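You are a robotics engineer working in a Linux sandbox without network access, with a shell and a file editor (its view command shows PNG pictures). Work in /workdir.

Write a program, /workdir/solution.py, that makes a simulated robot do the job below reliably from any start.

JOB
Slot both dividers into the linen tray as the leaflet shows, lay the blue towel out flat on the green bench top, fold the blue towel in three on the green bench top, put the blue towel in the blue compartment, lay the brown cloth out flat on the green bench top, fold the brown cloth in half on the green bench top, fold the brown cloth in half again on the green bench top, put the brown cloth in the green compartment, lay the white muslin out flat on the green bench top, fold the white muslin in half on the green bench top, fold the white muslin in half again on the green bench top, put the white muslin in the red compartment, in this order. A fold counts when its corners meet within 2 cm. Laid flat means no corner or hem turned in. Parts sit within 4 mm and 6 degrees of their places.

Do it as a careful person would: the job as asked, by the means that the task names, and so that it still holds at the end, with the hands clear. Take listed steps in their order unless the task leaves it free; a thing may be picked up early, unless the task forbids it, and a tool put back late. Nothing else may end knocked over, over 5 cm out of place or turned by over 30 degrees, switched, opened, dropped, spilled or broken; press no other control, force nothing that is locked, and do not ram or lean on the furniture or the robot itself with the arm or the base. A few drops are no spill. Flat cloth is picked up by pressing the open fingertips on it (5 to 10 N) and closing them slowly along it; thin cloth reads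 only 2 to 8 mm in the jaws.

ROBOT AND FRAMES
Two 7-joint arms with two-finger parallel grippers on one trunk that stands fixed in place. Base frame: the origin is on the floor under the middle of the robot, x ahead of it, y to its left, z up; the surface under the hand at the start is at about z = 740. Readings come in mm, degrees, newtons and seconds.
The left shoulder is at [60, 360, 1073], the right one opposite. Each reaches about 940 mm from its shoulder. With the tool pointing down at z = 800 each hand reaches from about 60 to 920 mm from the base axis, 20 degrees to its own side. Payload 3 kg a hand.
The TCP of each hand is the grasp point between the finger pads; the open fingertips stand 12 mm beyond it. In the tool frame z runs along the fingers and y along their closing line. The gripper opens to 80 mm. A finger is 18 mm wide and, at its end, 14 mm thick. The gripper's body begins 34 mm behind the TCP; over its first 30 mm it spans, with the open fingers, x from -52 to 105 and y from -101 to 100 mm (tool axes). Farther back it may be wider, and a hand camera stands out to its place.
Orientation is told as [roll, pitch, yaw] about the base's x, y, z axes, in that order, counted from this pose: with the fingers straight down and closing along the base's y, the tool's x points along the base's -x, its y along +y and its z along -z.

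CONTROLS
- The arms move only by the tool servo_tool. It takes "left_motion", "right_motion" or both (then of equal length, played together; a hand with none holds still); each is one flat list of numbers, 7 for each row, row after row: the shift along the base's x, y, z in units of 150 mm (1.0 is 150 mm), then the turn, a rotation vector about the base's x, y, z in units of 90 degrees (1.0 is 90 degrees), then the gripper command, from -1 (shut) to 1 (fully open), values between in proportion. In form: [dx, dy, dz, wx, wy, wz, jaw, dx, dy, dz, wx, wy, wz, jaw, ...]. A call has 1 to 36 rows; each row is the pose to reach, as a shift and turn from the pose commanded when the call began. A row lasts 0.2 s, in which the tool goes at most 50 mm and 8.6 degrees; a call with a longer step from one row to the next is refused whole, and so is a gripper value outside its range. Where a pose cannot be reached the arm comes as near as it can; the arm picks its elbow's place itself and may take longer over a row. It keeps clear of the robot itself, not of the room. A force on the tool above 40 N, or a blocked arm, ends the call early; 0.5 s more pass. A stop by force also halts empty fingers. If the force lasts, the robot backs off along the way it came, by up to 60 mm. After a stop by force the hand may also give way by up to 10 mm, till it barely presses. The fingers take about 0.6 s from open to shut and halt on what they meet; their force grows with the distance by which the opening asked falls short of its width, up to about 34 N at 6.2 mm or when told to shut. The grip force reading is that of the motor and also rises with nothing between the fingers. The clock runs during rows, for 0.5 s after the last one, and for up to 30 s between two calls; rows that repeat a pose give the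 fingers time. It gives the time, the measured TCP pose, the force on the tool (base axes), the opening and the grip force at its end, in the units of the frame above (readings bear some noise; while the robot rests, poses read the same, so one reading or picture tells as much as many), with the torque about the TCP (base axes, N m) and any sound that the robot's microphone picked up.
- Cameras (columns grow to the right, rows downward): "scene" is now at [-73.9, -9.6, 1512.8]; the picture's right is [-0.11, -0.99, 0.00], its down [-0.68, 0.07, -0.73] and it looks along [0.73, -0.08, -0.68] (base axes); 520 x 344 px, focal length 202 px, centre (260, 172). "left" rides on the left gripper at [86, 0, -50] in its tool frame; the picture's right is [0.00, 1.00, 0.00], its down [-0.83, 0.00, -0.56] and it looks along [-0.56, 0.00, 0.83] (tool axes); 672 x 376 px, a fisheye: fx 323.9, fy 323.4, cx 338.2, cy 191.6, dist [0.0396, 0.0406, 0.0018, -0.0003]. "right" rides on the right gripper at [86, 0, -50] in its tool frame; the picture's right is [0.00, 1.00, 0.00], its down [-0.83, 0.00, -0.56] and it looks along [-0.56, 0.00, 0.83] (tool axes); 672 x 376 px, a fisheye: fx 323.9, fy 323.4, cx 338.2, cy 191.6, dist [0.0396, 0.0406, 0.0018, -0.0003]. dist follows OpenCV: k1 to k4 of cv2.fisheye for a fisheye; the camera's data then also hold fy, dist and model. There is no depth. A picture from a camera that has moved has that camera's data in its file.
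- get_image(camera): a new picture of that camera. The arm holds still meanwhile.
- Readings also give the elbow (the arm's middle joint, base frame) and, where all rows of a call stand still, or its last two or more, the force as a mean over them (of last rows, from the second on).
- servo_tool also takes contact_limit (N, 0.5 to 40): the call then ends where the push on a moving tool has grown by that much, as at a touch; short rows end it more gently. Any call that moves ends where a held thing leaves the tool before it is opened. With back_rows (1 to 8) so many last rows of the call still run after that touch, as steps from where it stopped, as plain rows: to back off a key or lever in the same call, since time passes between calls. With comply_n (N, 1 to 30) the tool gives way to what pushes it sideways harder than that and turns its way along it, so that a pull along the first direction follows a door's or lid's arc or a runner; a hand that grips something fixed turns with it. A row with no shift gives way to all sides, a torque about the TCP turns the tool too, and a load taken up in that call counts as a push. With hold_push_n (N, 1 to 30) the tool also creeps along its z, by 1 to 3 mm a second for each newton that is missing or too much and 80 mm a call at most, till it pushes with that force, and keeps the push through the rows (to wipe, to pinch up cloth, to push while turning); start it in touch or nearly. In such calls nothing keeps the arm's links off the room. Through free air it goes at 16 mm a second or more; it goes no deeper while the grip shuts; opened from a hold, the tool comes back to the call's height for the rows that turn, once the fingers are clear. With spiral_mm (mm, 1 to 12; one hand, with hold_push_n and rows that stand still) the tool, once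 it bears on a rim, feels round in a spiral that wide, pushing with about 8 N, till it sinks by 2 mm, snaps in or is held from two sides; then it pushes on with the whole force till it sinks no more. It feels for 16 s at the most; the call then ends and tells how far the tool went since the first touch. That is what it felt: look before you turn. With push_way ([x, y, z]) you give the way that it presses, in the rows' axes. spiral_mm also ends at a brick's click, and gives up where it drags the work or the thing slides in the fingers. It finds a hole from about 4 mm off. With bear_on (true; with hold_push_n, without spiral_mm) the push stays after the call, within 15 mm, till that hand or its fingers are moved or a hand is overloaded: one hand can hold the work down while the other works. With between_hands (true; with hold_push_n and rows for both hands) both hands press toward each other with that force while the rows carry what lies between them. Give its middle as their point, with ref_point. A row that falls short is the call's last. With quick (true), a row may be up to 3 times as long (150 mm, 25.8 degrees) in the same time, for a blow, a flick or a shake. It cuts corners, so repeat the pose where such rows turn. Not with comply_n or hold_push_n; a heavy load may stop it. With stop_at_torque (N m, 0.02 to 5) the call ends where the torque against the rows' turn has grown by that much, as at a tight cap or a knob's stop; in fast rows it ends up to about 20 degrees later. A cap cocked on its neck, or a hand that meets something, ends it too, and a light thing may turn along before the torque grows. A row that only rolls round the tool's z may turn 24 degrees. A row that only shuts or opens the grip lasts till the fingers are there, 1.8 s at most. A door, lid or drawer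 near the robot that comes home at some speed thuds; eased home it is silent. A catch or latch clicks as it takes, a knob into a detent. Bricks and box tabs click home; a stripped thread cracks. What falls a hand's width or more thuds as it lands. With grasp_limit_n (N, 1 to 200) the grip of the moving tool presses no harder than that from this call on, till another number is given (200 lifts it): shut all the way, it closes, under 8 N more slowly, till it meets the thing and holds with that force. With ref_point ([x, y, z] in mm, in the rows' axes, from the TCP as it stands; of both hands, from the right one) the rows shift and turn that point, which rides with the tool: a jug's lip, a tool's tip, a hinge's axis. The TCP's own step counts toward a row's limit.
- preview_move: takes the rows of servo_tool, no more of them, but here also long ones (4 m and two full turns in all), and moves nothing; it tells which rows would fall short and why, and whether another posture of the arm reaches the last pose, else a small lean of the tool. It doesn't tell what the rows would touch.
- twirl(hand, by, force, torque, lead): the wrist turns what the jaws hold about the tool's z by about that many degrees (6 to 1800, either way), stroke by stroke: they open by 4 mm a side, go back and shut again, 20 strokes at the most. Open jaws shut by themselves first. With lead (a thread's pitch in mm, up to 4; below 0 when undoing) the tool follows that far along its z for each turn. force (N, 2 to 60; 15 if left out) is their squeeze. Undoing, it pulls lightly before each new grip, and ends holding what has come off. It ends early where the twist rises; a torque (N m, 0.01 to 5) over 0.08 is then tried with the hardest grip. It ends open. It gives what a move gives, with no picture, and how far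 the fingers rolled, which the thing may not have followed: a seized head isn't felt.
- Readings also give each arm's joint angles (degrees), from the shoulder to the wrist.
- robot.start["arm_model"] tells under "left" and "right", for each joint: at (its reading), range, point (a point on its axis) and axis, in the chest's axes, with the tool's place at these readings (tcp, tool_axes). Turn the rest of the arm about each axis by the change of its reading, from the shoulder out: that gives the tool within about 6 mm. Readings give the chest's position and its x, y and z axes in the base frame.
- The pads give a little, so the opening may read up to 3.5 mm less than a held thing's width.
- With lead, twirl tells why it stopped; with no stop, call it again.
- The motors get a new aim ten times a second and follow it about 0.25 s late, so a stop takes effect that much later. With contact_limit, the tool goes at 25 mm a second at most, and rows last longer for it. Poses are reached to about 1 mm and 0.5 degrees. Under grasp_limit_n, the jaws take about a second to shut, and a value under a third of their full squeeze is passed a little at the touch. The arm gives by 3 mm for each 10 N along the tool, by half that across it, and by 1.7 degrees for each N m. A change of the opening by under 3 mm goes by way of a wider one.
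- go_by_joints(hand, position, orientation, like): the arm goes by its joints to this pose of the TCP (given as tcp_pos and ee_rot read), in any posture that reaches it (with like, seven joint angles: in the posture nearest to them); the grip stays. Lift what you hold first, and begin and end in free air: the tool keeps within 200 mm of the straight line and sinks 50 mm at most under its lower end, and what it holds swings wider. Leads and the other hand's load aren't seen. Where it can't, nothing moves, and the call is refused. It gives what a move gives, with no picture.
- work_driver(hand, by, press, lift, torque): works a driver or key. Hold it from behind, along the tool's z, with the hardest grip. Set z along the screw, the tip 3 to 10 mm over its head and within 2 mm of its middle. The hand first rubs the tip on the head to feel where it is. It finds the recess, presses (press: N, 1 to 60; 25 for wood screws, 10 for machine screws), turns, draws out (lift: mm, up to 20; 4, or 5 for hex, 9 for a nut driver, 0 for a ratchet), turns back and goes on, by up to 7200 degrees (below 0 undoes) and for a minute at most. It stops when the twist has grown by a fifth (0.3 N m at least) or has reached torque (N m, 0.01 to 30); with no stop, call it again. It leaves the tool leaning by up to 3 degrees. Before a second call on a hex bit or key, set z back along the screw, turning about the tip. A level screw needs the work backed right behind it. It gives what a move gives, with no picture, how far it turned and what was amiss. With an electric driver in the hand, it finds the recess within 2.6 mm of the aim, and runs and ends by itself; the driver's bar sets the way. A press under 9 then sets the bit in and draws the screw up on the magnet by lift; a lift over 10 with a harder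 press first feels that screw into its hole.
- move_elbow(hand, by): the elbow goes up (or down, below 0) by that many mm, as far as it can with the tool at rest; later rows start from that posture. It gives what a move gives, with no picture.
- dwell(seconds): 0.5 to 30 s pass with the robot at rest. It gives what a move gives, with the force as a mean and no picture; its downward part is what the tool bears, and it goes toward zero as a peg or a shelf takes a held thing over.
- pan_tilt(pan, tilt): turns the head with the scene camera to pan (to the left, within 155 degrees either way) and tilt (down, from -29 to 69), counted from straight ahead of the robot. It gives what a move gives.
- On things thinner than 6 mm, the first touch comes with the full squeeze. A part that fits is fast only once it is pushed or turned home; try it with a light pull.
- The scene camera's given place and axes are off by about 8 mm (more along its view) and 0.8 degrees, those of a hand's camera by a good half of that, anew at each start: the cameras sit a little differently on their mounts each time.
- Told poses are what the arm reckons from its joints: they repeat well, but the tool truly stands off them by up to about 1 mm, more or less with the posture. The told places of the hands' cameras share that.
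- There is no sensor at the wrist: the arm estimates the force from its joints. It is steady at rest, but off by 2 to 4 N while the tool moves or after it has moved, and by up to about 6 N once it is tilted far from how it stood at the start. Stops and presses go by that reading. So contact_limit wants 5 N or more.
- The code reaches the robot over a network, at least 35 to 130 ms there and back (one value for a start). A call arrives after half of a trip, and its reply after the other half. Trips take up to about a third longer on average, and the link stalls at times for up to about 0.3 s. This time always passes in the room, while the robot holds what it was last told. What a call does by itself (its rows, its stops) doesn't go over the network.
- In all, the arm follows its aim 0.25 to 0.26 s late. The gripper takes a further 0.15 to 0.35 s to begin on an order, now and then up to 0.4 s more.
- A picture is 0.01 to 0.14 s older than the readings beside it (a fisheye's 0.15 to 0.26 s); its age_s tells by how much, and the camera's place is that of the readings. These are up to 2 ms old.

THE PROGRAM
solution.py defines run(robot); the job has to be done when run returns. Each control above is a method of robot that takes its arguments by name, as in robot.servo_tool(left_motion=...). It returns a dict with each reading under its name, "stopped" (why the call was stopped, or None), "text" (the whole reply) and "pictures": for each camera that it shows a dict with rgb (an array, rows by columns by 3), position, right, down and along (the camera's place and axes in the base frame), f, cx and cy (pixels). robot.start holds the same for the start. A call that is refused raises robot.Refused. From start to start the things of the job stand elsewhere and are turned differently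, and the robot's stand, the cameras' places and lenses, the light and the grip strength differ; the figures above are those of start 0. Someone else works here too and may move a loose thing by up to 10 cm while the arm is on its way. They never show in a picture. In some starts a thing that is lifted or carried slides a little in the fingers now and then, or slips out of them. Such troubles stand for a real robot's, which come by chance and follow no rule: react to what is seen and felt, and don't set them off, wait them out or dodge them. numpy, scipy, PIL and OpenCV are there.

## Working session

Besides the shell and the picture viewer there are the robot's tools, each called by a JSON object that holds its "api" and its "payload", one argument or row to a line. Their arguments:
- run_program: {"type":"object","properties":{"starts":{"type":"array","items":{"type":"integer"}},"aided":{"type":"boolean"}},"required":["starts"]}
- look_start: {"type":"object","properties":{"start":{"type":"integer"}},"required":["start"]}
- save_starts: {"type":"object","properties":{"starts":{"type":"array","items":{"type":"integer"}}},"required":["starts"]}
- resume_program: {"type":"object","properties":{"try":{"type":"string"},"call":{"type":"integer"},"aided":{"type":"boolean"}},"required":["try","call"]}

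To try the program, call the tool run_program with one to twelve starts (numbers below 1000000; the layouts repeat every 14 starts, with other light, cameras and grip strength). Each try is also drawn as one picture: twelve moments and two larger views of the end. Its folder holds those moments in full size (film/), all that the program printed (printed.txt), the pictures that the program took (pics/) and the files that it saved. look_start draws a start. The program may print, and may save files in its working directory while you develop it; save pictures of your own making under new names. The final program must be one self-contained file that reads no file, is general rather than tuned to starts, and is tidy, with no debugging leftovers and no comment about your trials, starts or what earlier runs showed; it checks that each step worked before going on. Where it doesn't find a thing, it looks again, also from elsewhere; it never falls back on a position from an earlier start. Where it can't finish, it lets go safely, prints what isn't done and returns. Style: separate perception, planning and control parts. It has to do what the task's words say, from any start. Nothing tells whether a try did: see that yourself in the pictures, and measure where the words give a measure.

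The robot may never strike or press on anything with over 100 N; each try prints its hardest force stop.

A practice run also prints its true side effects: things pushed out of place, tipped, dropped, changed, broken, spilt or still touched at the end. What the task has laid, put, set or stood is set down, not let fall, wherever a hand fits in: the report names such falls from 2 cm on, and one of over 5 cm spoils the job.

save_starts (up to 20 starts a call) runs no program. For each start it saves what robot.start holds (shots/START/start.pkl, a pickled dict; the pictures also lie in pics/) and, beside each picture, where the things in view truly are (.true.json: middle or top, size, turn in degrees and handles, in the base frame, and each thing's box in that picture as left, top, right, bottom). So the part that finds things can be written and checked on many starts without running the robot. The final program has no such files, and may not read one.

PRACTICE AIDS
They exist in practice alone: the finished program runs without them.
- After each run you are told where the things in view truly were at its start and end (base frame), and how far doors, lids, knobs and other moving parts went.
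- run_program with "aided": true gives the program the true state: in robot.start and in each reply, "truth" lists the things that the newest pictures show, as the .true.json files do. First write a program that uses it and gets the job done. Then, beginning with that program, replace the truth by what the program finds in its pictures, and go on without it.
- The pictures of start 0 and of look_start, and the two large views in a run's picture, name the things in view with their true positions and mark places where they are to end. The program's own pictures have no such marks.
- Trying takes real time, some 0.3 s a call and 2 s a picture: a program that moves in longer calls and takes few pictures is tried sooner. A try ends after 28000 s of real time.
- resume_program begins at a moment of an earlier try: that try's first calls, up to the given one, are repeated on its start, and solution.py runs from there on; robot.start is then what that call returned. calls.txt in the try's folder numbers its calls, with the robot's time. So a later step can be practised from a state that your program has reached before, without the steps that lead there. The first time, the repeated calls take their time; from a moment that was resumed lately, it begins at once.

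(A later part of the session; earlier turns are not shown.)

```bash
cd /workdir/dev; cat p5b_cloth.py
```

```text
class ClothOnBench:
    """A cloth on the bench top: how it was last seen, and the ways to move it about as it lies."""

    def __init__(self, place, cloth):
        self.place, self.cloth = place, cloth
        self.arms, self.hands = place.arms, Handling(place.arms)
        self.middle_y = float(np.clip(place.tray.origin[1] + TRAY_HALF + 310, -70, 0))
        self.edge_x = edge_x(place.bench, self.middle_y)
        self.sight_x = self.edge_x + BENCH_RIM + sight_limit(cloth.colour) + 4
        self.outline = None

    @property
    def share(self):
        """How much of the cloth lies open."""
        return self.outline.area / np.prod(self.cloth.size)

    @property
    def at_edge(self):
        """Whether some of the cloth may hang over the bench's edge."""
        return np.sum(self.outline.rim[:, 0] < self.sight_x) > 20

    def look(self):
        """Find the cloth's outline, from right above it if it lies off to one side."""
        place = self.place
        for aside in (0, 200, -150):
            y = self.middle_y + aside
            for _ in range(2):
                views = place.eyes.views_from(overview_poses(y))
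                self.outline = find_cloth(list(views.values()), self.cloth.colour, place.tray, place.bench)
                if self.outline is None or abs(self.outline.middle[1] - y) < 200:
                    break
                y = float(np.clip(self.outline.middle[1], -200, 250))
            if self.outline:
                q = Panel.fit(self.outline); log("LOOK", self.cloth.colour, "area %.2f" % self.share, q.middle, "yaw %.1f" % q.yaw, q.sides, "gaps", q.gaps, "wavy %.0f" % q.waviness, truth(self.cloth.name))  # DEV
                return self.outline
        raise GiveUp("it is not to be seen on the bench")

    def shove(self, pivot, shift, turn=0.0):
        """Slide the cloth and turn it about a point, and look at it again. Gives the turn made."""
        outline, shift, step = self.outline, np.array(shift), np.clip(turn, -95.0, 95.0)
        plans = [(twist_paths, shift, step)] if abs(turn) >= 20 and self.share > 0.55 else []
        plans += [(shove_paths, shift, turn * (1.04 if abs(turn) > 20 else 1.0)), (shove_paths, shift, 0.0),
                  (shove_paths, np.array([-50.0, 0.0]), 0.0)]
        for plan, shift, turn in plans:
            paths = plan(outline, pivot, shift, turn)
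            if paths:
                log("shove", shift, round(turn), {h: p[0].xy for h, p in paths.items()})  # DEV
                self.hands.shove(paths, 6.0 if self.share > 0.8 else 12.0)
                self.look()
                return turn
        raise Setback("it lies out of reach")

    def set_aside(self, x):
        """If the cloth lies in the work place, carry it to the bench's left end."""
        arms, outline = self.arms, self.look()
        if outline.rim[:, 1].min() > self.middle_y + 190:
            return
        spots = (outline.foothold(np.zeros(2)), outline.foothold(np.array([-0.7, 0.7])))
        pinch = best_pinch([o for xy in spots for o in pinch_options("left", xy, 0.0, 60.0, play=90)], 0.0)
        if pinch is None:
            raise GiveUp("it lies out of reach")
        self.hands.pinch({"left": pinch}, outline.middle, 14.0)
        goal = np.array([x, self.place.bench.origin[1] - 120])
        marks = ((pinch.xy, 260), (goal - [40, 0], 260), (goal, 45))
        arms.go({"left": [arms.pose["left"].shifted(up=60)]
                 + [reaching("left", Pose(at_height(xy, BENCH_Z + up), opening=0.0)) for xy, up in marks]})
        self.hands.release(["left"], 60.0)
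        if self.look().rim[:, 1].min() < self.middle_y + 150:
            raise Setback("it still lies in the work place")


class Spreading:
    """Lays a cloth out flat.

    The hands take the two tips that are most likely the ends of a hem, hang the cloth up by them
    and lay it down again. That is repeated till its outline is the whole rectangle.
    """
    MOST_MOVES = 45

    def __init__(self, item):
        self.item, self.cloth, self.arms, self.hands = item, item.cloth, item.arms, item.hands
        self.tried, self.shares = [], []
        self.shoves = self.ironings = self.strokes = self.lays = 0

    def run(self):
        """Gives the flat cloth's panel."""
        self.item.look()
        for _ in range(self.MOST_MOVES):
            panel = Panel.fit(self.item.outline)
            if self.is_whole(panel) and panel.gaps.max() < min(13.0 + 1.2 * self.lays, 20.0) - 2 * (self.strokes == 0):
                log("FLAT", self.lays, truth(self.cloth.name))  # DEV
                return panel
            try:
                self.improve(panel)
            except Setback as setback:
                log("SETBACK", setback)  # DEV
                self.arms.let_go()
                self.item.look()
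        raise GiveUp("it does not come flat")

    def is_whole(self, panel):
        """Whether the outline is as large as the cloth; the test eases a little as creases add up."""
        ease, lack = min(self.lays, 8), self.cloth.size - panel.lengthwise(0.0).size
        return self.item.share > 0.945 - ease / 500 and lack.max() < 12 + ease and panel.waviness < 15 + ease

    def improve(self, panel):
        item = self.item
        if item.at_edge and self.ironings < 2:
            return self.draw_in()
        if self.is_whole(panel) and self.strokes < 2:
            self.strokes += 1
            stroke = smoothing_path(panel.corners[np.argmax(panel.gaps)], panel.middle)
            if stroke:
                log("ACT stroke", panel.corners[np.argmax(panel.gaps)])  # DEV
                self.hands.smooth(*stroke)
                return item.look()
        move = self.choose_move()
        if isinstance(move, Shove):
            return self.shove(move)
        taken = [move.tip] if isinstance(move, Drag) else move.tips.values()
        self.tried.append([tip.xy for tip in taken])
        self.shares = [] if isinstance(move, Drag) else self.shares + [item.share]
        self.shoves = 0
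        self.drag(move) if isinstance(move, Drag) else self.spread(move)
        self.ironings = self.strokes = 0
        return item.look()

    def choose_move(self):
        """The best move that the arms can make; a drag fetches a far cloth and loosens a stuck one."""
        item, outline = self.item, self.item.outline
        tips = [tip for tip in outline.tips() if tip.angle < 145 and tip.xy[0] > item.sight_x + 1]
        moves = spreading_moves(outline, tips, self.cloth, self.tried, item.middle_y)
        stuck = len(self.shares) >= 3 and max(self.shares[-2:]) < 0.6
        if item.share < 0.6 and (stuck or dist(outline.middle, (700, item.middle_y)) > 230):
            moves.sort(key=lambda move: not isinstance(move[1], Drag))
        log("tips", [(t.xy.astype(int).tolist(), round(t.angle), round(100 * t.chance), label(self.cloth, t)) for t in tips])  # DEV
        for worth, move in moves:
            if isinstance(move, HemGrip):
                over = {hand: pose.shifted(up=120) for hand, pose in move.pinches.items()}
                steps, _ = levelling_path(move.pinches, item.middle_y)
                if not self.arms.can_follow(together([over, move.pinches] + steps[1::2])):
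                    continue
            if self.shoves < 2 or not isinstance(move, Shove):
                log("ACT", round(worth, 2), ("turn", round(move.turn), move.shift) if isinstance(move, Shove) else ("drag", label(self.cloth, move.tip)) if isinstance(move, Drag) else ("pair", [label(self.cloth, t) for t in move.tips.values()], move.side))  # DEV
                return move
        return Shove(np.array([715.0, item.middle_y]) - outline.middle, 60.0)

    def shove(self, move):
        item, before = self.item, self.item.outline
        self.shoves += 1
        turn = item.shove(before.middle, move.shift, move.turn)
        after = Frame(item.outline.middle, turn)
        self.tried = [after.world(np.array(places) - before.middle) for places in self.tried]
        meant_to_overhang = after.world(before.rim - before.middle)[:, 0].min() < item.sight_x and move.turn == 0
        self.ironings = 2 if meant_to_overhang else 1

    def draw_in(self):
        """Bring the cloth's front back from the bench's edge; an open cloth is ironed over it first."""
        item, outline = self.item, self.item.outline
        far = outline.rim[:, 0].max()
        depth = min(side for side in self.cloth.size if side > min(far - item.edge_x - 12, self.cloth.size[0] - 1))
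        shift = np.array([min(max(item.edge_x + 45 + depth - far, 40.0), BACK_LIMIT - far), 0.0])
        paths = ironing_paths(outline, shift) if self.ironings == 0 and item.share > 0.7 else None
        self.ironings += 1
        self.tried = [np.array(places) + shift for places in self.tried]
        if paths:
            log("ACT iron", shift, {h: p[0].xy for h, p in paths.items()})  # DEV
            self.hands.shove(paths, 6.0)
            item.look()
        elif shift[0] > 8:
            item.shove(outline.middle, shift)

    def spread(self, grip):
        """Pinch two tips and pull them taut; if that may be a hem, hang the cloth up by it."""
        arms, item, length = self.arms, self.item, self.cloth.size[0]
        self.hands.pinch(grip.pinches, item.outline.middle)
        steps, span = levelling_path(dict(arms.pose), item.middle_y)
        arms.go(together(steps), settle=1)
        diagonal = np.hypot(*self.cloth.size)
        span = span.but(gap=self.hands.stretch(span, diagonal - 40))
        log("taut", round(span.gap), [arms.width(h) for h in HANDS], truth(self.cloth.name))  # DEV
        if span.gap > (length + diagonal) / 2 - 55:
            arms.go(together([span.at(*span.middle[:2], 24).poses()]), GENTLE)
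        else:
            self.hang_and_lay(span, grip.side)
        self.tried = [[arms.pose[hand].xy + [0.0, 15 * SIDE[hand]] for hand in HANDS]]
        self.hands.release(HANDS, 40.0)

    def hang_and_lay(self, span, side):
        """Lay the cloth with the same face up: drawn away over the bench's edge, or toward the robot.

        In the second way a hem ends at the edge, so that it can be ironed.
        """
        arms, item, (length, width) = self.arms, self.item, self.cloth.size
        hem = min((length, width), key=lambda side: abs(span.gap + 42 - side))
        by_hem = abs(span.gap + 42 - hem) < 24
        drop = (length + width - hem if by_hem else width) - 45
        if side > 0:
            end = min(item.edge_x + drop + (55 if by_hem else 100), 885.0)
            run_up = end - drop - (item.edge_x - 25)
        else:
            end, run_up = item.edge_x + (7 if by_hem else 60), 20.0
        log("lay", by_hem, side, round(end))  # DEV
        ends = level_span((end, item.middle_y), 30, span.gap).upright()
        start, *lay = laying_path(ends, np.array([side, 0.0]), drop, run_up)
        high = span.at(680, item.middle_y, max(drop + 65, length - 30))
        arms.go(together([span.toward(high, 0.5).poses(), high.poses(), start]), settle=3)
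        arms.go(together(lay), STEADY)
        self.lays += 1

    def drag(self, move):
        """Hang the cloth up by one tip, and draw it out across the work place."""
        arms, item, hand = self.arms, self.item, move.hand
        self.hands.pinch({hand: move.pinch}, item.outline.middle)
        drop, way = np.hypot(*self.cloth.size) - 55, np.array([0.0, SIDE[hand]])
        end = np.array([700.0, item.middle_y - 20]) + way * (drop / 2 - 10)
        yaw = jaw_yaw(hand, end, 0.0, arms.pose[hand].yaw)
        lay = together(laying_path({hand: Pose(at_height(end, BENCH_Z + 30), yaw, opening=0.0)}, way, drop, -10.0))
        raised = reaching(hand, arms.pose[hand].but(lean=(0.0, 0.0)).at_z(BENCH_Z + 0.7 * drop))
        arms.go({hand: [arms.pose[hand].shifted(up=45), raised, lay[hand][0]]}, settle=2)
        arms.go({hand: lay[hand][1:]}, STEADY)
        self.tried = []
        self.hands.release([hand], 40.0, 15 * way)


class Folding:
    """Folds a flat cloth and puts it in its compartment.

    A pinch would crease it. So its front is brought to the bench's edge and taken there.
    """
    PULL = 60.0

    def __init__(self, item, panel):
        self.item, self.cloth, self.arms, self.hands = item, item.cloth, item.arms, item.hands
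        self.place, self.panel, self.layers = item.place, panel, 1

    def see_panel(self, turned=0.0):
        """Take the panel from the newest outline. A hidden front is where the depth puts it."""
        seen = Panel.fit(self.item.outline).facing(self.panel.yaw + turned)
        hidden = seen.corners[:, 0].min() < self.item.sight_x
        self.panel = seen.completed(self.panel.size[0]) if hidden else seen

    def bring_to_edge(self):
        """Slide and turn the cloth till its front lies along the bench's edge."""
        item = self.item
        for _ in range(7):
            panel = self.panel
            turn, off = wrap(self.place.bench.yaw - panel.yaw), panel.corners[:2, 0] - item.edge_x
            shift = np.array([item.edge_x + 3 + panel.size[0] / 2, max(item.middle_y, -35.0)]) - panel.middle
            log("edge", off, "turn %.1f" % turn, shift)  # DEV
            if off.min() > -10 and off.max() < 18 and abs(turn) < 4 and abs(shift[1]) < 45:
                return
            if abs(turn) > 20:
                shift[0] = max(shift[0], 690 - panel.middle[0])
            self.see_panel(item.shove(panel.middle, shift, turn))
        raise Setback("its hem does not come to the bench's edge")

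    def clamp(self, hands, inset, toe=0.0):
        """Take the front between the fingers, `inset` from its ends. A long cloth is taken by its end."""
        self.panel = self.panel.lengthwise(0.0) if np.ptp(self.panel.size) > 60 else self.panel.facing(0.0)
        for _ in range(3):
            self.bring_to_edge()
            left, right = self.panel.corners[:2]
            along = inset * unit(right - left)
            spots = {"left": left + along, "right": right - along}
            if self.hands.clamp({hand: clamp_path(hand, self.place.bench, spots[hand], BENCH_Z + 2 * self.layers, toe)
                                 for hand in hands}):
                scene(self.place, self.cloth.name, "clamped")  # DEV
                return
            self.item.look()
            self.see_panel()
        raise Setback("the fingers missed its hem")

    def fold(self, share):
        """Carry the front over that share of the cloth's depth, and see that the fold is neat."""
        arms = self.arms
        inset, toe = (17.0, 0.0) if self.panel.size.min() > 200 else (14.0, 14.0)
        self.clamp(HANDS, inset, toe)
        depth, width = self.panel.size
        hem = {hand: arms.pose[hand].xy - [self.PULL, 0.0] for hand in HANDS}
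        arms.go({hand: [hem_pose(hand, at_height(xy, BENCH_Z + 8), CLAMP_PITCH + 10, toe)]
                 for hand, xy in hem.items()}, SLOW)
        arms.go({hand: raising_path(hand, xy, share, depth, toe) for hand, xy in hem.items()}, GENTLE, 1)
        front, across = (hem["left"] + hem["right"]) / 2 + [FINGERTIP - BITE, 0.0], hem["left"] - hem["right"]
        expected = front + depth * heading(self.panel.yaw)
        back = find_back_corners([self.place.eyes.view(hand) for hand in HANDS], self.cloth.colour, expected, width)
        log("back", expected, None if back is None else back.round(1).tolist(), truth(self.cloth.name))  # DEV
        back = expected + np.outer((0.5, -0.5), across) if back is None else back
        goal = front + share * (back.mean(axis=0) - front)
        half = np.linalg.norm(across) / 2 * unit(back[0] - back[1])
        arms.go({hand: lowering_path(hand, goal + SIDE[hand] * half, toe) for hand in HANDS}, (20.0, 8.0))
        peek(arms, HANDS, "over")  # DEV
        self.hands.release(HANDS, 44.0)
        self.panel, self.layers = Panel.fit(self.item.look()).facing(self.panel.yaw), 2 * self.layers
        errors = self.panel.sides - [width, depth * (1 - share / 2)] * 2
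        log("FOLDED", share, "off", errors, foldgap(self.cloth))  # DEV
        if np.abs(errors).max() > 30 or self.panel.gaps.max() > 30:
            raise Setback("the fold is not neat")

    def stow(self):
        """Hang the folded cloth up by its front, and lay it in its compartment."""
        place, arms = self.place, self.arms
        self.clamp(["right"], self.panel.size.min() / 2)
        lift, carry, lay = stowing_paths(arms.pose["right"].xy, self.panel.size[0], place.tray, self.cloth)
        arms.go({"right": lift}, GENTLE)
        arms.go({"right": carry}, STEADY, settle=3)
        scene(self.place, self.cloth.name, "hanging")  # DEV
        arms.go({"right": lay}, GENTLE)
        peek(arms, ["right"], "laid")  # DEV
        self.hands.release(["right"], 22.0, (-3.0, 0.0))
        place.look_at_tray(pose_above(place.tray.world((0, self.cloth.place[1] * 0.6)), 300, DIVIDERS[0]))
        log("STOWED", truth(self.cloth.name), place.tray.world(self.cloth.place), foldgap(self.cloth))  # DEV


def put_away(place, cloth):
    """Lay one cloth out flat, fold it and put it in its compartment."""
    def try_once():
        folding = Folding(item, Spreading(item).run())
        for share in cloth.folds:
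            folding.fold(share)
        folding.stow()

    item = ClothOnBench(place, cloth)
    persist(try_once, 4, place.arms.let_go)
```

```bash
cd /workdir/dev; cat p0_head.py p1_geom.py p2a_view.py
```

```text
"""Fit the dividers into the linen tray, then spread, fold and stow three cloths.

Lengths are in mm, angles in degrees, forces in N; places are in the robot's base frame.
The file has four parts: geometry, perception, planning and control. The job follows them.
"""
import itertools
from dataclasses import dataclass, replace

import cv2
import numpy as np
from scipy import ndimage
from scipy.optimize import least_squares
from scipy.spatial.transform import Rotation

# The robot
HANDS = ("left", "right")
SIDE = {"left": 1.0, "right": -1.0}
SHOULDER = {"left": np.array([60.0, 360.0, 1073.0]), "right": np.array([60.0, -360.0, 1073.0])}
WRIST_REACH, WRIST_BEHIND_TCP, WRIST_ASIDE = 715.0, 207.0, 88.0
WRIST_TURN = (-203.0, 113.0)
FINGERTIP, FULLY_OPEN = 12.0, 80.0
GRIPPER_UNDERSIDE = [(x, y, -34.0) for x, half in ((-52, 60), (0, 101), (105, 60)) for y in (-half, half)]
HAND_BALLS = np.array([(0, -70, -62, 36), (0, 70, -62, 36), (0, 0, -70, 52), (75, -35, -60, 36),
                       (75, 35, -60, 36), (0, 0, -140, 58), (0, 0, -215, 62)], float)
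CAMERA_IN_TOOL, CAMERA_SQUINT = np.array([86.0, 0.0, -50.0]), 34.0

# The bench, the tray and its dividers
BENCH_Z, BENCH_WIDTH, BENCH_RIM = 740.0, 1176.0, 12.0
BACK_LIMIT = 960.0
TRAY_HALF, TRAY_INNER_HALF = 186.0, 178.0
TRAY_FLOOR_Z, TRAY_RIM_Z = BENCH_Z + 6.0, BENCH_Z + 40.0
PATCH_NEAR, PATCH_FAR = 12.0, 171.0
COMPARTMENT_MIDDLE = 91.5
DIVIDER_THICKNESS, DIVIDER_HEIGHT = 10.0, 42.0


@dataclass(frozen=True)
class Divider:
    """A divider, its place in the tray's frame, and where along it the fingers may hold it."""
    name: str
    length: float
    place: tuple
    turn: float
    holds: tuple


DIVIDERS = (Divider("long divider", 354.0, (0.0, 0.0), 0.0, (28.0, -28.0)),
            Divider("short divider", 171.0, (0.0, COMPARTMENT_MIDDLE), 90.0, (0, 25, -25, 45, -45)))


@dataclass(frozen=True)
class Cloth:
    """A cloth and its place in the tray's frame. Each fold takes its front so far over its depth."""
    name: str
    colour: str
    size: tuple
    folds: tuple
    compartment: str
    place: tuple


CLOTHS = (Cloth("blue towel", "blue", (415.0, 297.0), (0.655, 1.0), "blue", (0.0, -COMPARTMENT_MIDDLE)),
          Cloth("brown cloth", "brown", (277.0, 277.0), (1.0, 1.0), "green",
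                (COMPARTMENT_MIDDLE, COMPARTMENT_MIDDLE)),
          Cloth("white muslin", "white", (277.0, 277.0), (1.0, 1.0), "red",
                (-COMPARTMENT_MIDDLE, COMPARTMENT_MIDDLE)))
CLOTH_COLOURS = tuple(cloth.colour for cloth in CLOTHS)


# ----------------------------------------------------------------------------------------------
# Geometry
# ----------------------------------------------------------------------------------------------

UP = np.array([0.0, 0.0, 1.0])
FINGERS_DOWN = np.diag([-1.0, 1.0, -1.0])


def unit(v):
    v = np.asarray(v, float)
    return v / max(np.linalg.norm(v), 1e-9)


def heading(degrees):
    return np.array([np.cos(np.radians(degrees)), np.sin(np.radians(degrees))])


def bearing(v):
    return float(np.degrees(np.arctan2(v[1], v[0])))


def left_of(v):
    return np.array([-v[1], v[0]])


def wrap(angle, period=360.0):
    return (angle + period / 2) % period - period / 2


def dist(a, b):
    return float(np.linalg.norm(np.asarray(a, float) - np.asarray(b, float)))


def logistic(odds):
    return float(1 / (1 + np.exp(-odds)))


def at_height(xy, z):
    xy = np.asarray(xy, float)
    return np.concatenate([xy[..., :2], np.full(xy.shape[:-1] + (1,), z)], axis=-1)


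def rotation(vector_degrees):
    return Rotation.from_rotvec(np.asarray(vector_degrees, float), degrees=True).as_matrix()


def fit_line(points):
    """The middle of the points, and their direction from the first toward the last."""
    middle = points.mean(axis=0)
    direction = np.linalg.svd(points - middle, full_matrices=False)[2][0]
    return middle, direction if direction @ (points[-1] - points[0]) >= 0 else -direction


@dataclass
class Frame:
    """A place and a turn in the plane of the bench."""
    origin: np.ndarray
    yaw: float

    def world(self, local):
        local, x = np.asarray(local, float), heading(self.yaw)
        return self.origin + local[..., :1] * x + local[..., 1:2] * left_of(x)

    def local(self, world):
        x = heading(self.yaw)
        return (np.asarray(world, float)[..., :2] - self.origin) @ np.array([x, left_of(x)]).T


# ----------------------------------------------------------------------------------------------
# Perception
# ----------------------------------------------------------------------------------------------

# Colours as log(red/green), log(blue/green), counted from the green of the bench top.
TINT = {"bench": (0.0, 0.0), "wood": (0.40, -0.34), "red patch": (0.92, -0.05),
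        "green patch": (-0.26, -0.28), "blue patch": (-0.21, 0.45),
        "blue": (-0.17, 0.41), "brown": (0.43, -0.33), "white": (0.17, 0.04)}


class Camera:
    """What has been learnt of a camera: the errors of its told pose, and its colour cast.

    `mount` holds a shift and a turn in the camera's axes, then the arm's tilt about x and y.
    """
    MOUNT_SPREAD = (4.0, 4.0, 4.0, 0.45, 0.45, 0.45, 0.3, 0.3)

    def __init__(self):
        self.mount = np.zeros(8)
        self.bench_chroma = np.zeros(2)

    def learn_cast(self, view):
        self.bench_chroma = np.zeros(2)
        rgb, shown = view.sample(Grid(550, 1000, -450, 450, 4.0).points(BENCH_Z))
        tints, commonest = view.tint(rgb[shown]), np.array([-0.19, -0.10])
        for radius in (0.2, 0.12, 0.08, 0.06):
            near = np.linalg.norm(tints - commonest, axis=1) < radius
            if near.sum() > 50:
                commonest = np.median(tints[near], axis=0)
        self.bench_chroma = commonest


class View:
    """One picture, and the mapping between it and the room."""

    def __init__(self, picture, camera, opening=None):
        self.picture, self.camera = picture, camera
        self.told_axes = Rotation.from_matrix(
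            np.array([picture[k] for k in ("right", "down", "along")], float).T).as_matrix()
        self.rgb = np.asarray(picture["rgb"], np.float32)
        self.free = self._outside_fingers(opening)

    @property
    def position(self):
        return self.picture["position"] + self.told_axes @ self.camera.mount[:3]

    def _pixels(self, in_camera):
        p = self.picture
        radius = np.maximum(np.hypot(in_camera[..., 0], in_camera[..., 1]), 1e-9)
        angle = np.minimum(np.arctan2(radius, in_camera[..., 2]), 1.5)
        if p.get("model") == "fisheye":
            bent = angle * np.polyval(list(p["dist"])[::-1] + [1.0], angle ** 2)
        else:
            bent = np.tan(angle)
        focal = np.array([p["f"], p.get("fy", p["f"])])
        return in_camera[..., :2] * (bent / radius)[..., None] * focal + [p["cx"], p["cy"]]

    def project(self, points):
        mount = self.camera.mount
        axes = rotation([*mount[6:], 0.0]) @ self.told_axes @ rotation(mount[3:6])
        return self._pixels((points - self.position) @ axes) - 0.5

    def slid_to(self, points, z):
        """Where the lines of sight through these points cross a height."""
        rays = points - self.position
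        return self.position + rays * (z - self.position[2]) / rays[..., 2:]

    def _outside_fingers(self, opening):
        free = np.ones(self.rgb.shape[:2], np.uint8)
        if opening is not None:
            camera_axes = np.array([[0, 1, 0], [-0.83, 0, -0.56], [-0.56, 0, 0.83]]).T
            for side in (-1, 1):
                box = [(x, side * (opening / 2 + y), z) for x in (-16, 16)
                       for y, z in ((-8, 16), (22, 16), (42, -36), (-8, -36))]
                outline = self._pixels((np.array(box) - CAMERA_IN_TOOL) @ camera_axes)
                cv2.fillConvexPoly(free, cv2.convexHull(outline.astype(np.int32)), 0)
        free[[0, -1], :] = free[:, [0, -1]] = 0
        return free

    def sample(self, points):
        """Colours at a 2-D array of points in the room, and which of them the picture shows."""
        x, y = np.moveaxis(self.project(points).astype(np.float32), -1, 0)
        return (cv2.remap(self.rgb, x, y, cv2.INTER_LINEAR),
                cv2.remap(self.free, x, y, cv2.INTER_NEAREST) > 0)

    def tint(self, rgb):
        """Colour ratios, which are much the same in light and in shade."""
        log = np.log(rgb + 4.0)
        return log[..., ::2] - log[..., 1:2] - self.camera.bench_chroma

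    def mismatch(self, rgb, name):
        """How far colours are from a named one. Overexposure makes it paler."""
        fullness = np.where(rgb.max(axis=-1, keepdims=True) > 248, 0.7, 1.0)
        return np.linalg.norm(self.tint(rgb) - fullness * TINT[name], axis=-1)

    def coloured(self, points, name, tolerance):
        rgb, shown = self.sample(points)
        return shown & (self.mismatch(cv2.blur(rgb, (3, 3)), name) < tolerance)


class Grid:
    """A level raster: rows run along x, columns along y."""

    def __init__(self, x0, x1, y0, y1, step):
        self.first, self.step = np.array([x0, y0], float), step
        self.xy = np.stack(np.meshgrid(np.arange(x0, x1, step), np.arange(y0, y1, step),
                                       indexing="ij"), axis=-1).astype(float)

    @classmethod
    def around(cls, xy, half, step):
        return cls(xy[0] - half, xy[0] + half, xy[1] - half, xy[1] + half, step)

    def points(self, z):
        return at_height(self.xy, z)

    def at(self, raster, xy):
        cell = np.moveaxis((np.asarray(xy) - self.first) / self.step, -1, 0)
        return ndimage.map_coordinates(raster.astype(np.float32), cell, order=1)


def blobs(mask, least=1):
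    """The connected parts of a mask, largest first."""
    count, labels, stats, _ = cv2.connectedComponentsWithStats(mask.astype(np.uint8))
    order = 1 + np.argsort(-stats[1:count, cv2.CC_STAT_AREA])
    return [labels == i for i in order if stats[i, cv2.CC_STAT_AREA] >= least]


def opened(mask, size):
    disc = cv2.getStructuringElement(cv2.MORPH_ELLIPSE, (size, size))
    return cv2.morphologyEx(mask.astype(np.uint8), cv2.MORPH_OPEN, disc) > 0


def find_edges(view, points, outward, inside, outside, search):
    """Look along `outward` from each point for the step between two colours.

    Gives which points have such a step, and the pixels of those steps.
    """
    pixel = np.median(np.linalg.norm(points - view.position, axis=1)) / view.picture["f"]
    offsets = np.arange(-search - 3 * pixel, search + 3 * pixel, pixel / 4)
    lines = points[:, None] + offsets[:, None] * outward[:, None]
    rgb, shown = view.sample(lines)
    change = np.subtract(TINT[outside], TINT[inside])
    share = (view.tint(rgb) - TINT[inside]) @ change / (change @ change)
    slope = ndimage.gaussian_filter1d(np.clip(share, -0.2, 1.2), 4, axis=1, order=1)
    rows = np.arange(len(points))
    peak = 10 + np.argmax(slope[:, 10:-10], axis=1)
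    before, after = rgb[rows, peak - 10], rgb[rows, peak + 10]
    found = (shown[rows, peak - 10] & shown[rows, peak + 10]
             & (view.mismatch(before, inside) < 0.22) & (view.mismatch(after, outside) < 0.35))
    across = rgb[rows[:, None], peak[:, None] + np.arange(-10, 11)] - before[:, None]
    step = after - before
    mixed = np.einsum("nkc,nc->nk", across, step) / (np.sum(step ** 2, axis=1)[:, None] + 1e-6)
    where = offsets[peak] + (0.5 - mixed).sum(axis=1) * pixel / 4
    found &= np.abs(where - offsets[peak]) < 1.5 * pixel
    return found, view.project(points + where[:, None] * outward)[found]


def along_edges(edges, spacing):
    """Points on (start, end) edges with their normals, which point to the edge's right."""
    points, normals = [], []
    for start, end in np.asarray(edges, float):
        count = max(int(dist(start, end) / spacing), 2)
        points += list(start + np.linspace(0.06, 0.94, count)[:, None] * (end - start))
        normals += [-left_of(unit(end - start))] * count
    return np.array(points), np.array(normals)


def box_edges(x0, x1, y0, y1):
    corners = [(x0, y0), (x1, y0), (x1, y1), (x0, y1)]
    return list(zip(corners, corners[1:] + corners[:1]))


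class EdgeMatch:
    """Points of a model's edges, paired with the edges that one view shows."""

    def __init__(self, view, frame, z, local, normals, inside, outside, search):
        self.view, self.z, self.local, self.pixels, self.normals = view, z, local[:0], None, None
        if len(local) == 0:
            return
        points = at_height(frame.world(local), z)
        outward = at_height(frame.world(normals) - frame.origin, 0.0)
        found, self.pixels = find_edges(view, points, outward, inside, outside, search)
        tangent = view.project(points + np.cross(UP, outward)) - view.project(points)
        tangent = tangent[found] / np.linalg.norm(tangent[found], axis=1, keepdims=True)
        self.local, self.normals = local[found], tangent[:, ::-1] * [1, -1]

    def errors(self, frame):
        if len(self.local) == 0:
            return np.zeros(0)
        pixels = self.view.project(at_height(frame.world(self.local), self.z))
        return np.sum((pixels - self.pixels) * self.normals, axis=1)


def robust_fit(errors, start, scale):
    return least_squares(errors, start, loss="cauchy", f_scale=scale, max_nfev=25).x
```

```bash
cd /workdir/dev; cat p2c_cloth.py p2d_panel.py p3a_pose.py
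```

```text
@dataclass(eq=False)
class Tip:
    """A place where a cloth's outline juts out. It may be a corner, or the end of a fold."""
    xy: np.ndarray
    index: int
    inward: np.ndarray
    edges: dict
    angle: float
    bluntness: float
    runs: tuple
    mottle: float
    parallax: float

    @property
    def chance(self):
        """How likely this is an own corner: those are square or keen, crisp, even and low."""
        return logistic(np.interp(self.angle, (42, 60, 88, 110, 150), (5.0, 3.2, 2.5, 0.7, -1.2))
                        - 0.4 * min(self.bluntness, 6) - 0.8 * np.log(12 * self.mottle + 0.25)
                        - 0.55 * np.log1p(self.parallax))


def colour_share(view, points, colour):
    """How fully each point shows the cloth's colour rather than the bench's or another cloth's."""
    rgb, shown = view.sample(points)
    rgb = cv2.GaussianBlur(rgb, (0, 0), 0.7)
    tints, own = view.tint(rgb), np.array(TINT[colour])
    share = np.clip(tints @ own / (own @ own), 0.0, 1.0)
    rivals = np.min([np.linalg.norm(tints - TINT[other], axis=-1) * (1.6 if other == "white" else 1.0)
                     for other in CLOTH_COLOURS if other != colour], axis=0)
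    mine = np.linalg.norm(tints - share[..., None] * own, axis=-1)
    share[rivals < mine * (1.6 if colour == "white" else 1.0)] = 0.0
    return share, shown, rgb.sum(axis=-1)


class Outline:
    """What a cloth covers of a level surface, as far as all views agree on it."""
    STEP = 2.0

    def __init__(self, grid, mask, shares, brightness):
        self.grid, self.mask, self.shares, self.brightness = grid, mask, shares, brightness
        self.area = mask.sum() * grid.step ** 2
        self.middle = grid.xy[mask].mean(axis=0)
        self.depth = ndimage.distance_transform_edt(mask) * grid.step
        self.rim = self._trace_rim()

    @classmethod
    def find(cls, views, colour, grid, allowed, z=BENCH_Z + 1):
        shares, shown, brightness = zip(*(colour_share(v, grid.points(z), colour) for v in views))
        shares = [np.where(seen, share, 1.0) for share, seen in zip(shares, shown)]
        covered = (np.min(shares, axis=0) > 0.45) & np.any(shown, axis=0) & allowed
        cores = blobs(opened(covered, 7), 3000 / grid.step ** 2)
        if not cores:
            return None
        mask = ndimage.binary_dilation(cores[0], iterations=8, mask=opened(covered, 2) | cores[0])
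        mask = ndimage.binary_fill_holes(mask)
        middle = at_height(grid.xy[mask].mean(axis=0), z)
        nearest = np.argmin([dist(view.position, middle) for view in views])
        return cls(grid, mask, shares, brightness[nearest])

    def _trace_rim(self):
        """Evenly spaced points round the cloth, anticlockwise."""
        fine = cv2.resize(self.mask.astype(np.float32), None, fx=3, fy=3, interpolation=cv2.INTER_LINEAR)
        contours = cv2.findContours((fine > 0.4).astype(np.uint8), cv2.RETR_EXTERNAL,
                                    cv2.CHAIN_APPROX_NONE)[0]
        cells = max(contours, key=len)[:, 0, ::-1].astype(float)
        points = self.grid.first + ndimage.gaussian_filter1d(cells - 1, 2.5, axis=0,
                                                             mode="wrap") * self.grid.step / 3
        closed = np.vstack([points, points[:1]])
        along = np.append(0.0, np.cumsum(np.linalg.norm(np.diff(closed, axis=0), axis=1)))
        steps = np.arange(0.0, along[-1] - self.STEP / 2, self.STEP)
        return np.stack([np.interp(steps, along, closed[:, k]) for k in (0, 1)], axis=1)

    def stretch(self, index, first, last):
        """The rim's points from `first` to `last` mm on from a point of it."""
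        way = 1 if last >= first else -1
        offsets = np.arange(round(first / self.STEP), round(last / self.STEP) + way, way)
        return self.rim[(index + offsets) % len(self.rim)]

    def straight_run(self, index, way, tolerance=2.5):
        """How far the rim runs straight on from a point."""
        length = 16.0
        while length < 420:
            points = self.stretch(index, 6 * way, (length + 6) * way)
            if np.abs((points - points[0]) @ left_of(unit(points[-1] - points[0]))).max() > tolerance:
                break
            length += 6
        return length

    def tips(self):
        ahead, behind = (np.roll(self.rim, k, axis=0) - self.rim for k in (-9, 9))
        turn = 180 - np.degrees(np.arctan2(ahead[:, 0] * behind[:, 1] - ahead[:, 1] * behind[:, 0],
                                           np.sum(ahead * behind, axis=1))) % 360
        peaks = (turn == ndimage.maximum_filter1d(turn, 19, mode="wrap")) & (turn > 28)
        return [self._tip(index) for index in np.flatnonzero(peaks)]

    def _tip(self, index):
        (a, u), (b, v) = (fit_line(self.stretch(index, 6 * way, 30 * way)) for way in (1, -1))
        inward = unit(left_of(u) - left_of(v)) if u @ v < 0 else unit(u + v)
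        xy = self.rim[index]
        bluntness = (abs((xy - a) @ left_of(u)) + abs((xy - b) @ left_of(v))) / 2
        near = np.linalg.norm(self.grid.xy - xy, axis=-1) < 45
        inside = self.brightness[near & (self.depth > 4.5)]
        mottle = inside.std() / inside.mean() if len(inside) > 5 else 1.0
        disputed = near & (np.ptp(self.shares, axis=0) > 0.5)
        return Tip(xy, index, inward, {1: u, -1: v}, float(np.degrees(np.arccos(np.clip(u @ v, -1, 1)))), bluntness,
                   (self.straight_run(index, 1), self.straight_run(index, -1)), mottle,
                   disputed.sum() * self.grid.step ** 2 / 90)

    def foothold(self, way):
        """A spot well inside the cloth: near its edge toward `way`, or its middle if that is zero."""
        spots = self.grid.xy[self.depth >= min(30.0 if any(way) else 55.0, self.depth.max() - 2)] - self.middle
        merit = spots @ way - 0.8 * np.abs(spots @ left_of(way)) - 0.1 * np.linalg.norm(spots, axis=1)
        return self.middle + spots[np.argmax(merit)]

    def box(self):
        """The smallest rectangle round the cloth: its frame, x along the longer side, and its size."""
        middle, size, turn = cv2.minAreaRect(self.rim.astype(np.float32))
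        turn += 90.0 if size[1] > size[0] else 0.0
        return Frame(np.array(middle), wrap(turn, 180.0)), np.array(sorted(size, reverse=True))


def sight_limit(colour):
    """How near a cloth can be seen, in the bench's frame: a brown one is lost on the wooden rim."""
    return 2.0 if colour == "brown" else 4.0 - BENCH_RIM


def find_cloth(views, colour, tray, bench):
    """The outline of a cloth that lies on the bench, or None."""
    grid = Grid(500, 1000, -500, 560, 2.0)
    on_bench = bench.local(grid.xy)
    allowed = ((on_bench[..., 0] > sight_limit(colour)) & (on_bench[..., 1] < -2)
               & (np.abs(tray.local(grid.xy)).max(axis=-1) > TRAY_HALF + 4)
               & ((grid.xy[..., 0] < BACK_LIMIT + 10) | (on_bench[..., 1] > -300)))
    return Outline.find(views, colour, grid, allowed)


def sturdy_line(points):
    """A point and the direction of the line that most of the points keep to."""
    fitted = cv2.fitLine(points.astype(np.float32), cv2.DIST_L1, 0, 0.01, 0.001).ravel().astype(float)
    return fitted[2:], fitted[:2]


def crossing(first, second):
    """Where two lines meet, each given by a point and a direction."""
    (a, u), (b, v) = first, second
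    return a + u * ((b - a) @ left_of(v)) / (u @ left_of(v))


@dataclass(frozen=True, eq=False)
class Panel:
    """The four-sided figure that a cloth's outline comes nearest to.

    The corners run anticlockwise from the front hem's left end. `gaps` tells how far the outline
    stays from each of them, `waviness` how far it strays from the sides between them.
    """
    corners: np.ndarray
    gaps: np.ndarray
    waviness: float

    @classmethod
    def fit(cls, outline):
        frame, size = outline.box()
        corners = frame.world(np.array([(-1, 1), (-1, -1), (1, -1), (1, 1)]) * size / 2)
        for _ in range(2):
            sides = list(zip(corners, np.roll(corners, -1, axis=0)))
            off = np.array([np.abs((outline.rim - a) @ left_of(unit(b - a))) for a, b in sides])
            lines, strays = [], []
            for k, (a, b) in enumerate(sides):
                along = (outline.rim - a) @ unit(b - a)
                points = outline.rim[(off.argmin(axis=0) == k) & (along > 16) & (along < dist(a, b) - 16)]
                points = points if len(points) > 10 else np.array([a, b])
                line = sturdy_line(points)
                lines.append(line if abs(line[1] @ unit(b - a)) > 0.9 else (a, unit(b - a)))
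                strays.append(np.abs((points - lines[-1][0]) @ left_of(lines[-1][1])).max())
            corners = np.array([crossing(lines[k - 1], lines[k]) for k in range(4)], float)
        gaps = np.linalg.norm(outline.rim - corners[:, None], axis=2).min(axis=1)
        return cls(corners, gaps, max(strays)).facing(0.0)

    @property
    def middle(self):
        return self.corners.mean(axis=0)

    @property
    def yaw(self):
        """The bearing from the front hem's middle to the back hem's."""
        return bearing(self.corners[2:].mean(axis=0) - self.corners[:2].mean(axis=0))

    @property
    def sides(self):
        return np.linalg.norm(np.roll(self.corners, -1, axis=0) - self.corners, axis=1)

    @property
    def size(self):
        """The depth from the front hem, and the width along it."""
        return np.array([self.sides[1::2].mean(), self.sides[::2].mean()])

    @property
    def frame(self):
        return Frame(self.middle, self.yaw)

    def rolled(self, by):
        return replace(self, corners=np.roll(self.corners, by, axis=0), gaps=np.roll(self.gaps, by))

    def facing(self, yaw):
        """The same panel, with that hem as its front which brings its yaw nearest to this one."""
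        return min(map(self.rolled, range(4)), key=lambda panel: abs(wrap(panel.yaw - yaw)))

    def lengthwise(self, yaw):
        """Like facing, but with a short hem as the front."""
        ends = [panel for panel in map(self.rolled, range(4)) if panel.size[0] >= panel.size[1]]
        return min(ends, key=lambda panel: abs(wrap(panel.yaw - yaw)))

    def completed(self, depth):
        """This panel, whose front is hidden, with its sides drawn out to that depth."""
        front = [back + depth * unit(front - back) for front, back in zip(self.corners, self.corners[[3, 2]])]
        return replace(self, corners=np.vstack([front, self.corners[2:]]))


def find_back_corners(views, colour, expected, width):
    """The left and the right end of a cloth's far edge, seen while its front is held up; or None."""
    grid = Grid(expected[0] - 65, expected[0] + 45, expected[1] - width / 2 - 45, expected[1] + width / 2 + 45, 2.0)
    outline = Outline.find(views, colour, grid, True)
    if outline is None:
        return None
    rim = outline.rim
    back = rim[(rim[:, 0] > outline.middle[0]) & (np.abs(rim[:, 1] - outline.middle[1]) < width / 2 - 22)]
    if len(back) < 10 or back[:, 0].max() > expected[0] + 41:
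        return None
    origin, direction = sturdy_line(back)
    frame = Frame(origin, wrap(bearing(left_of(direction)), 180.0))
    behind, aside = frame.local(rim).T
    ends = [aside[(np.abs(behind + 26) < 12) & (side * aside > width / 2 - 30)] for side in (1, -1)]
    if min(map(len, ends)) < 5 or abs(np.median(ends[0]) - np.median(ends[1]) - width) > 25:
        return None
    return frame.world([(0.0, np.median(end)) for end in ends])


# ----------------------------------------------------------------------------------------------
# Planning
# ----------------------------------------------------------------------------------------------

@dataclass(frozen=True, eq=False)
class Pose:
    """A hand's pose and opening.

    At yaw 0 the fingers close along y and the camera is on the robot's side of them. `lean` is
    the level direction in which the fingers point; its length is their angle from the vertical.
    """
    position: np.ndarray
    yaw: float = 0.0
    lean: tuple = (0.0, 0.0)
    opening: float = FULLY_OPEN

    @classmethod
    def from_vector(cls, v):
        return cls(np.array(v[:3]), float(v[3]), np.array(v[4:6]), float(v[6]))

    @classmethod
    def from_axes(cls, position, axes, near_yaw, opening):
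        fingers = axes[:, 2]
        lean = unit(fingers[:2]) * np.degrees(np.arccos(np.clip(-fingers[2], -1, 1)))
        upright = rotation([-lean[1], lean[0], 0.0]) @ axes
        yaw = near_yaw + wrap(bearing(-upright[:, 0]) - near_yaw)
        return cls(np.array(position, float), yaw, lean, opening)

    @property
    def vector(self):
        return np.concatenate([self.position, [self.yaw], self.lean, [self.opening]])

    @property
    def axes(self):
        return rotation([self.lean[1], -self.lean[0], 0]) @ rotation([0, 0, self.yaw]) @ FINGERS_DOWN

    @property
    def xy(self):
        return np.asarray(self.position[:2], float)

    def but(self, **changes):
        return replace(self, **changes)

    def toward(self, other, share):
        return Pose.from_vector(self.vector + share * (other.vector - self.vector))

    def at_z(self, z):
        return self.but(position=at_height(self.position, z))

    def shifted(self, xy=(0.0, 0.0), up=0.0):
        return self.but(position=self.position + np.append(xy, up))


def in_reach(hand, pose, margin=0.0):
    fingers = pose.axes[:, 2]
    to_shoulder = SHOULDER[hand] - pose.position + WRIST_BEHIND_TCP * fingers
    along = to_shoulder @ fingers
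    across = np.linalg.norm(to_shoulder - along * fingers)
    return np.hypot(along, across - WRIST_ASIDE) <= WRIST_REACH - margin


def leant_to_reach(hand, pose, direction=None, most=45.0, margin=0.0):
    """The pose with the least extra lean that brings it within reach, or None."""
    direction = unit(pose.xy - SHOULDER[hand][:2] if direction is None else direction)
    for angle in np.arange(0.0, most + 0.1, 2.5):
        leant = pose.but(lean=pose.lean + angle * direction)
        if in_reach(hand, leant, margin):
            return leant
    return None


def drawn_into_reach(hand, pose):
    """The pose, moved level toward the shoulder as far as need be."""
    step = 5.0 * unit(SHOULDER[hand][:2] - pose.xy)
    moved = (pose.shifted(i * step) for i in range(80))
    return next((p for p in moved if in_reach(hand, p, margin=3.0)), pose)


def yaw_range(hand, xy):
    """The least and the greatest yaw that the wrist allows at a place."""
    return np.sort(bearing(xy - SHOULDER[hand][:2]) + SIDE[hand] * np.array(WRIST_TURN))


def jaw_yaws(hand, xy, yaw):
    """The usable yaws that close the fingers along the same line as `yaw`."""
    low, high = yaw_range(hand, xy)
    return [float(y) for y in wrap(yaw, 180.0) + np.arange(-360, 361, 180) if low <= y <= high]


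def jaw_yaw(hand, xy, yaw, liked):
    return min(jaw_yaws(hand, xy, yaw), key=lambda y: abs(y - liked))


def underside(pose):
    """The corners of the gripper's body on the fingers' side."""
    return pose.position + np.array(GRIPPER_UNDERSIDE) @ pose.axes.T


def clearance(poses):
    """The least distance between the two hands."""
    left, right = (poses[hand].position + HAND_BALLS[:, :3] @ poses[hand].axes.T for hand in HANDS)
    radii = HAND_BALLS[:, 3]
    return (np.linalg.norm(left[:, None] - right, axis=2) - radii[:, None] - radii).min()


def kept_apart(poses, margin=45.0):
    """The two poses, moved away from each other as far as need be."""
    step = 6.0 * unit(poses["left"].xy - poses["right"].xy + [0.0, 1.0])
    for _ in range(40):
        if clearance(poses) >= margin:
            break
        poses = {hand: drawn_into_reach(hand, pose.shifted(SIDE[hand] * step))
                 for hand, pose in poses.items()}
    return poses


def together(steps):
    """A list of poses by hand, as paths by hand."""
    return {hand: [step[hand] for step in steps] for hand in steps[0]}


def route(starts, goals, height):
    """Steps for both hands that keep them apart, and no lower than `height` on the way."""
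    def raised(poses):
        return {hand: drawn_into_reach(hand, pose.at_z(max(pose.position[2], height)))
                for hand, pose in poses.items()}

    first, last = raised(starts), raised(goals)
    way = [{hand: first[hand].toward(last[hand], share).but(opening=goals[hand].opening)
            for hand in HANDS} for share in np.linspace(0, 1, 8)]
    if min(map(clearance, way)) < 45:
        way = [kept_apart(step) for step in way]
    else:
        way = [way[-1]]
    steps = [first] + way + [last, goals]
    return [step for before, step in zip([starts] + steps, steps)
            if any(dist(before[hand].vector, step[hand].vector) > 1 for hand in HANDS)] or [goals]


def camera_pose(place, yaw, tilt):
    """The pose that puts the hand's camera there, looking `tilt` ahead of straight down."""
    pose = Pose(np.zeros(3), yaw, (tilt - CAMERA_SQUINT) * heading(yaw))
    return pose.but(position=np.asarray(place, float) - pose.axes @ CAMERA_IN_TOOL)


def survey_poses(tray, bench):
    """Pairs of poses from which the cameras see the tray and the bench's edges from many sides."""
    left = [((60, -370), 1100, -50, 34), ((100, -270), 1050, 100, 34), ((100, -90), 1050, -75, 34)]
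    right = [((-55, 245), 1030, -80, 34), ((-15, -165), 1040, 90, 29), ((45, 55), 1060, 150, 34)]
    return [{"left": camera_pose(at_height(bench.world(l[0]), l[1]), *l[2:]),
             "right": camera_pose(at_height(tray.world(r[0]), r[1]), *r[2:])}
            for l, r in zip(left[::-1], right)]


def pose_above(xy, height, divider):
    """The right hand's pose for looking straight down, the picture's width along a divider."""
    return camera_pose(at_height(xy, BENCH_Z + height), 90.0 + divider.turn, 5.0)


def pose_beside(tray):
    """The right hand's pose for looking into the tray from over the red compartment's corner."""
    return camera_pose(at_height(tray.world((-130, 160)), BENCH_Z + 330), tray.yaw - 30, 30.0)


def divider_grasp(divider, frame):
    """The right hand's pose for taking a standing divider, or None.

    Where the divider is far, the hand leans across it; the fingers then tip it to their faces.
    """
    yaw = jaw_yaw("right", frame.origin, frame.yaw, 180.0 - divider.turn)
    across = left_of(heading(yaw))
    across *= np.sign(across @ (frame.origin - SHOULDER["right"][:2]))
    grasps = []
    for offset in divider.holds:
        upright = Pose(at_height(frame.origin + offset * heading(yaw), BENCH_Z + 33), yaw, opening=42.0)
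        grasps.append(leant_to_reach("right", upright, across, most=32.5))
    return min(filter(None, grasps), key=lambda grasp: np.linalg.norm(grasp.lean), default=None)


def divider_seat(divider, frame, grasp, tray):
    """The pose in which the divider, taken from `frame` by `grasp`, stands in its slots."""
    yaw = jaw_yaw("right", tray.world(divider.place), tray.yaw + divider.turn, grasp.yaw)
    xy = tray.world(divider.place) + (grasp.xy - frame.origin) @ heading(grasp.yaw) * heading(yaw)
    return Pose(at_height(xy, grasp.position[2] + TRAY_FLOOR_Z - BENCH_Z), yaw, opening=0.0)


def insertion_path(divider, seat, tray):
    """From over the slots to where both ends of the divider are level between the walls.

    The divider is hardly shorter than the gap. So one end is dipped in first and kept against its
    wall till the other is in: the long divider's heavier end, the short one's at the long divider.
    On the way down it weaves a little, so that an end which meets a rib drops into the slot.
    """
    first = unit(tray.origin - seat.xy) @ heading(seat.yaw) > 0
    ahead = heading(seat.yaw) * (1.0 if first else -1.0)
    rim = TRAY_RIM_Z - TRAY_FLOOR_Z + (4.0 if divider.turn else 1.0)
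    marks = [(-3.0, 0.0, rim + 22, 3.2)]
    marks += [(np.interp(up, (-6, -1, 2), (4.5, 4.0, -3.0)), 2.0 * (-1) ** k, rim + up, 3.2)
              for k, up in enumerate(np.arange(13.0, -14.0, -2.0))]
    marks += [(3.0, 0.0, rim - 16, 0.0)]
    return [seat.shifted(along * ahead + across * left_of(ahead), up).but(lean=-tilt * ahead)
            for along, across, up, tilt in marks]
```

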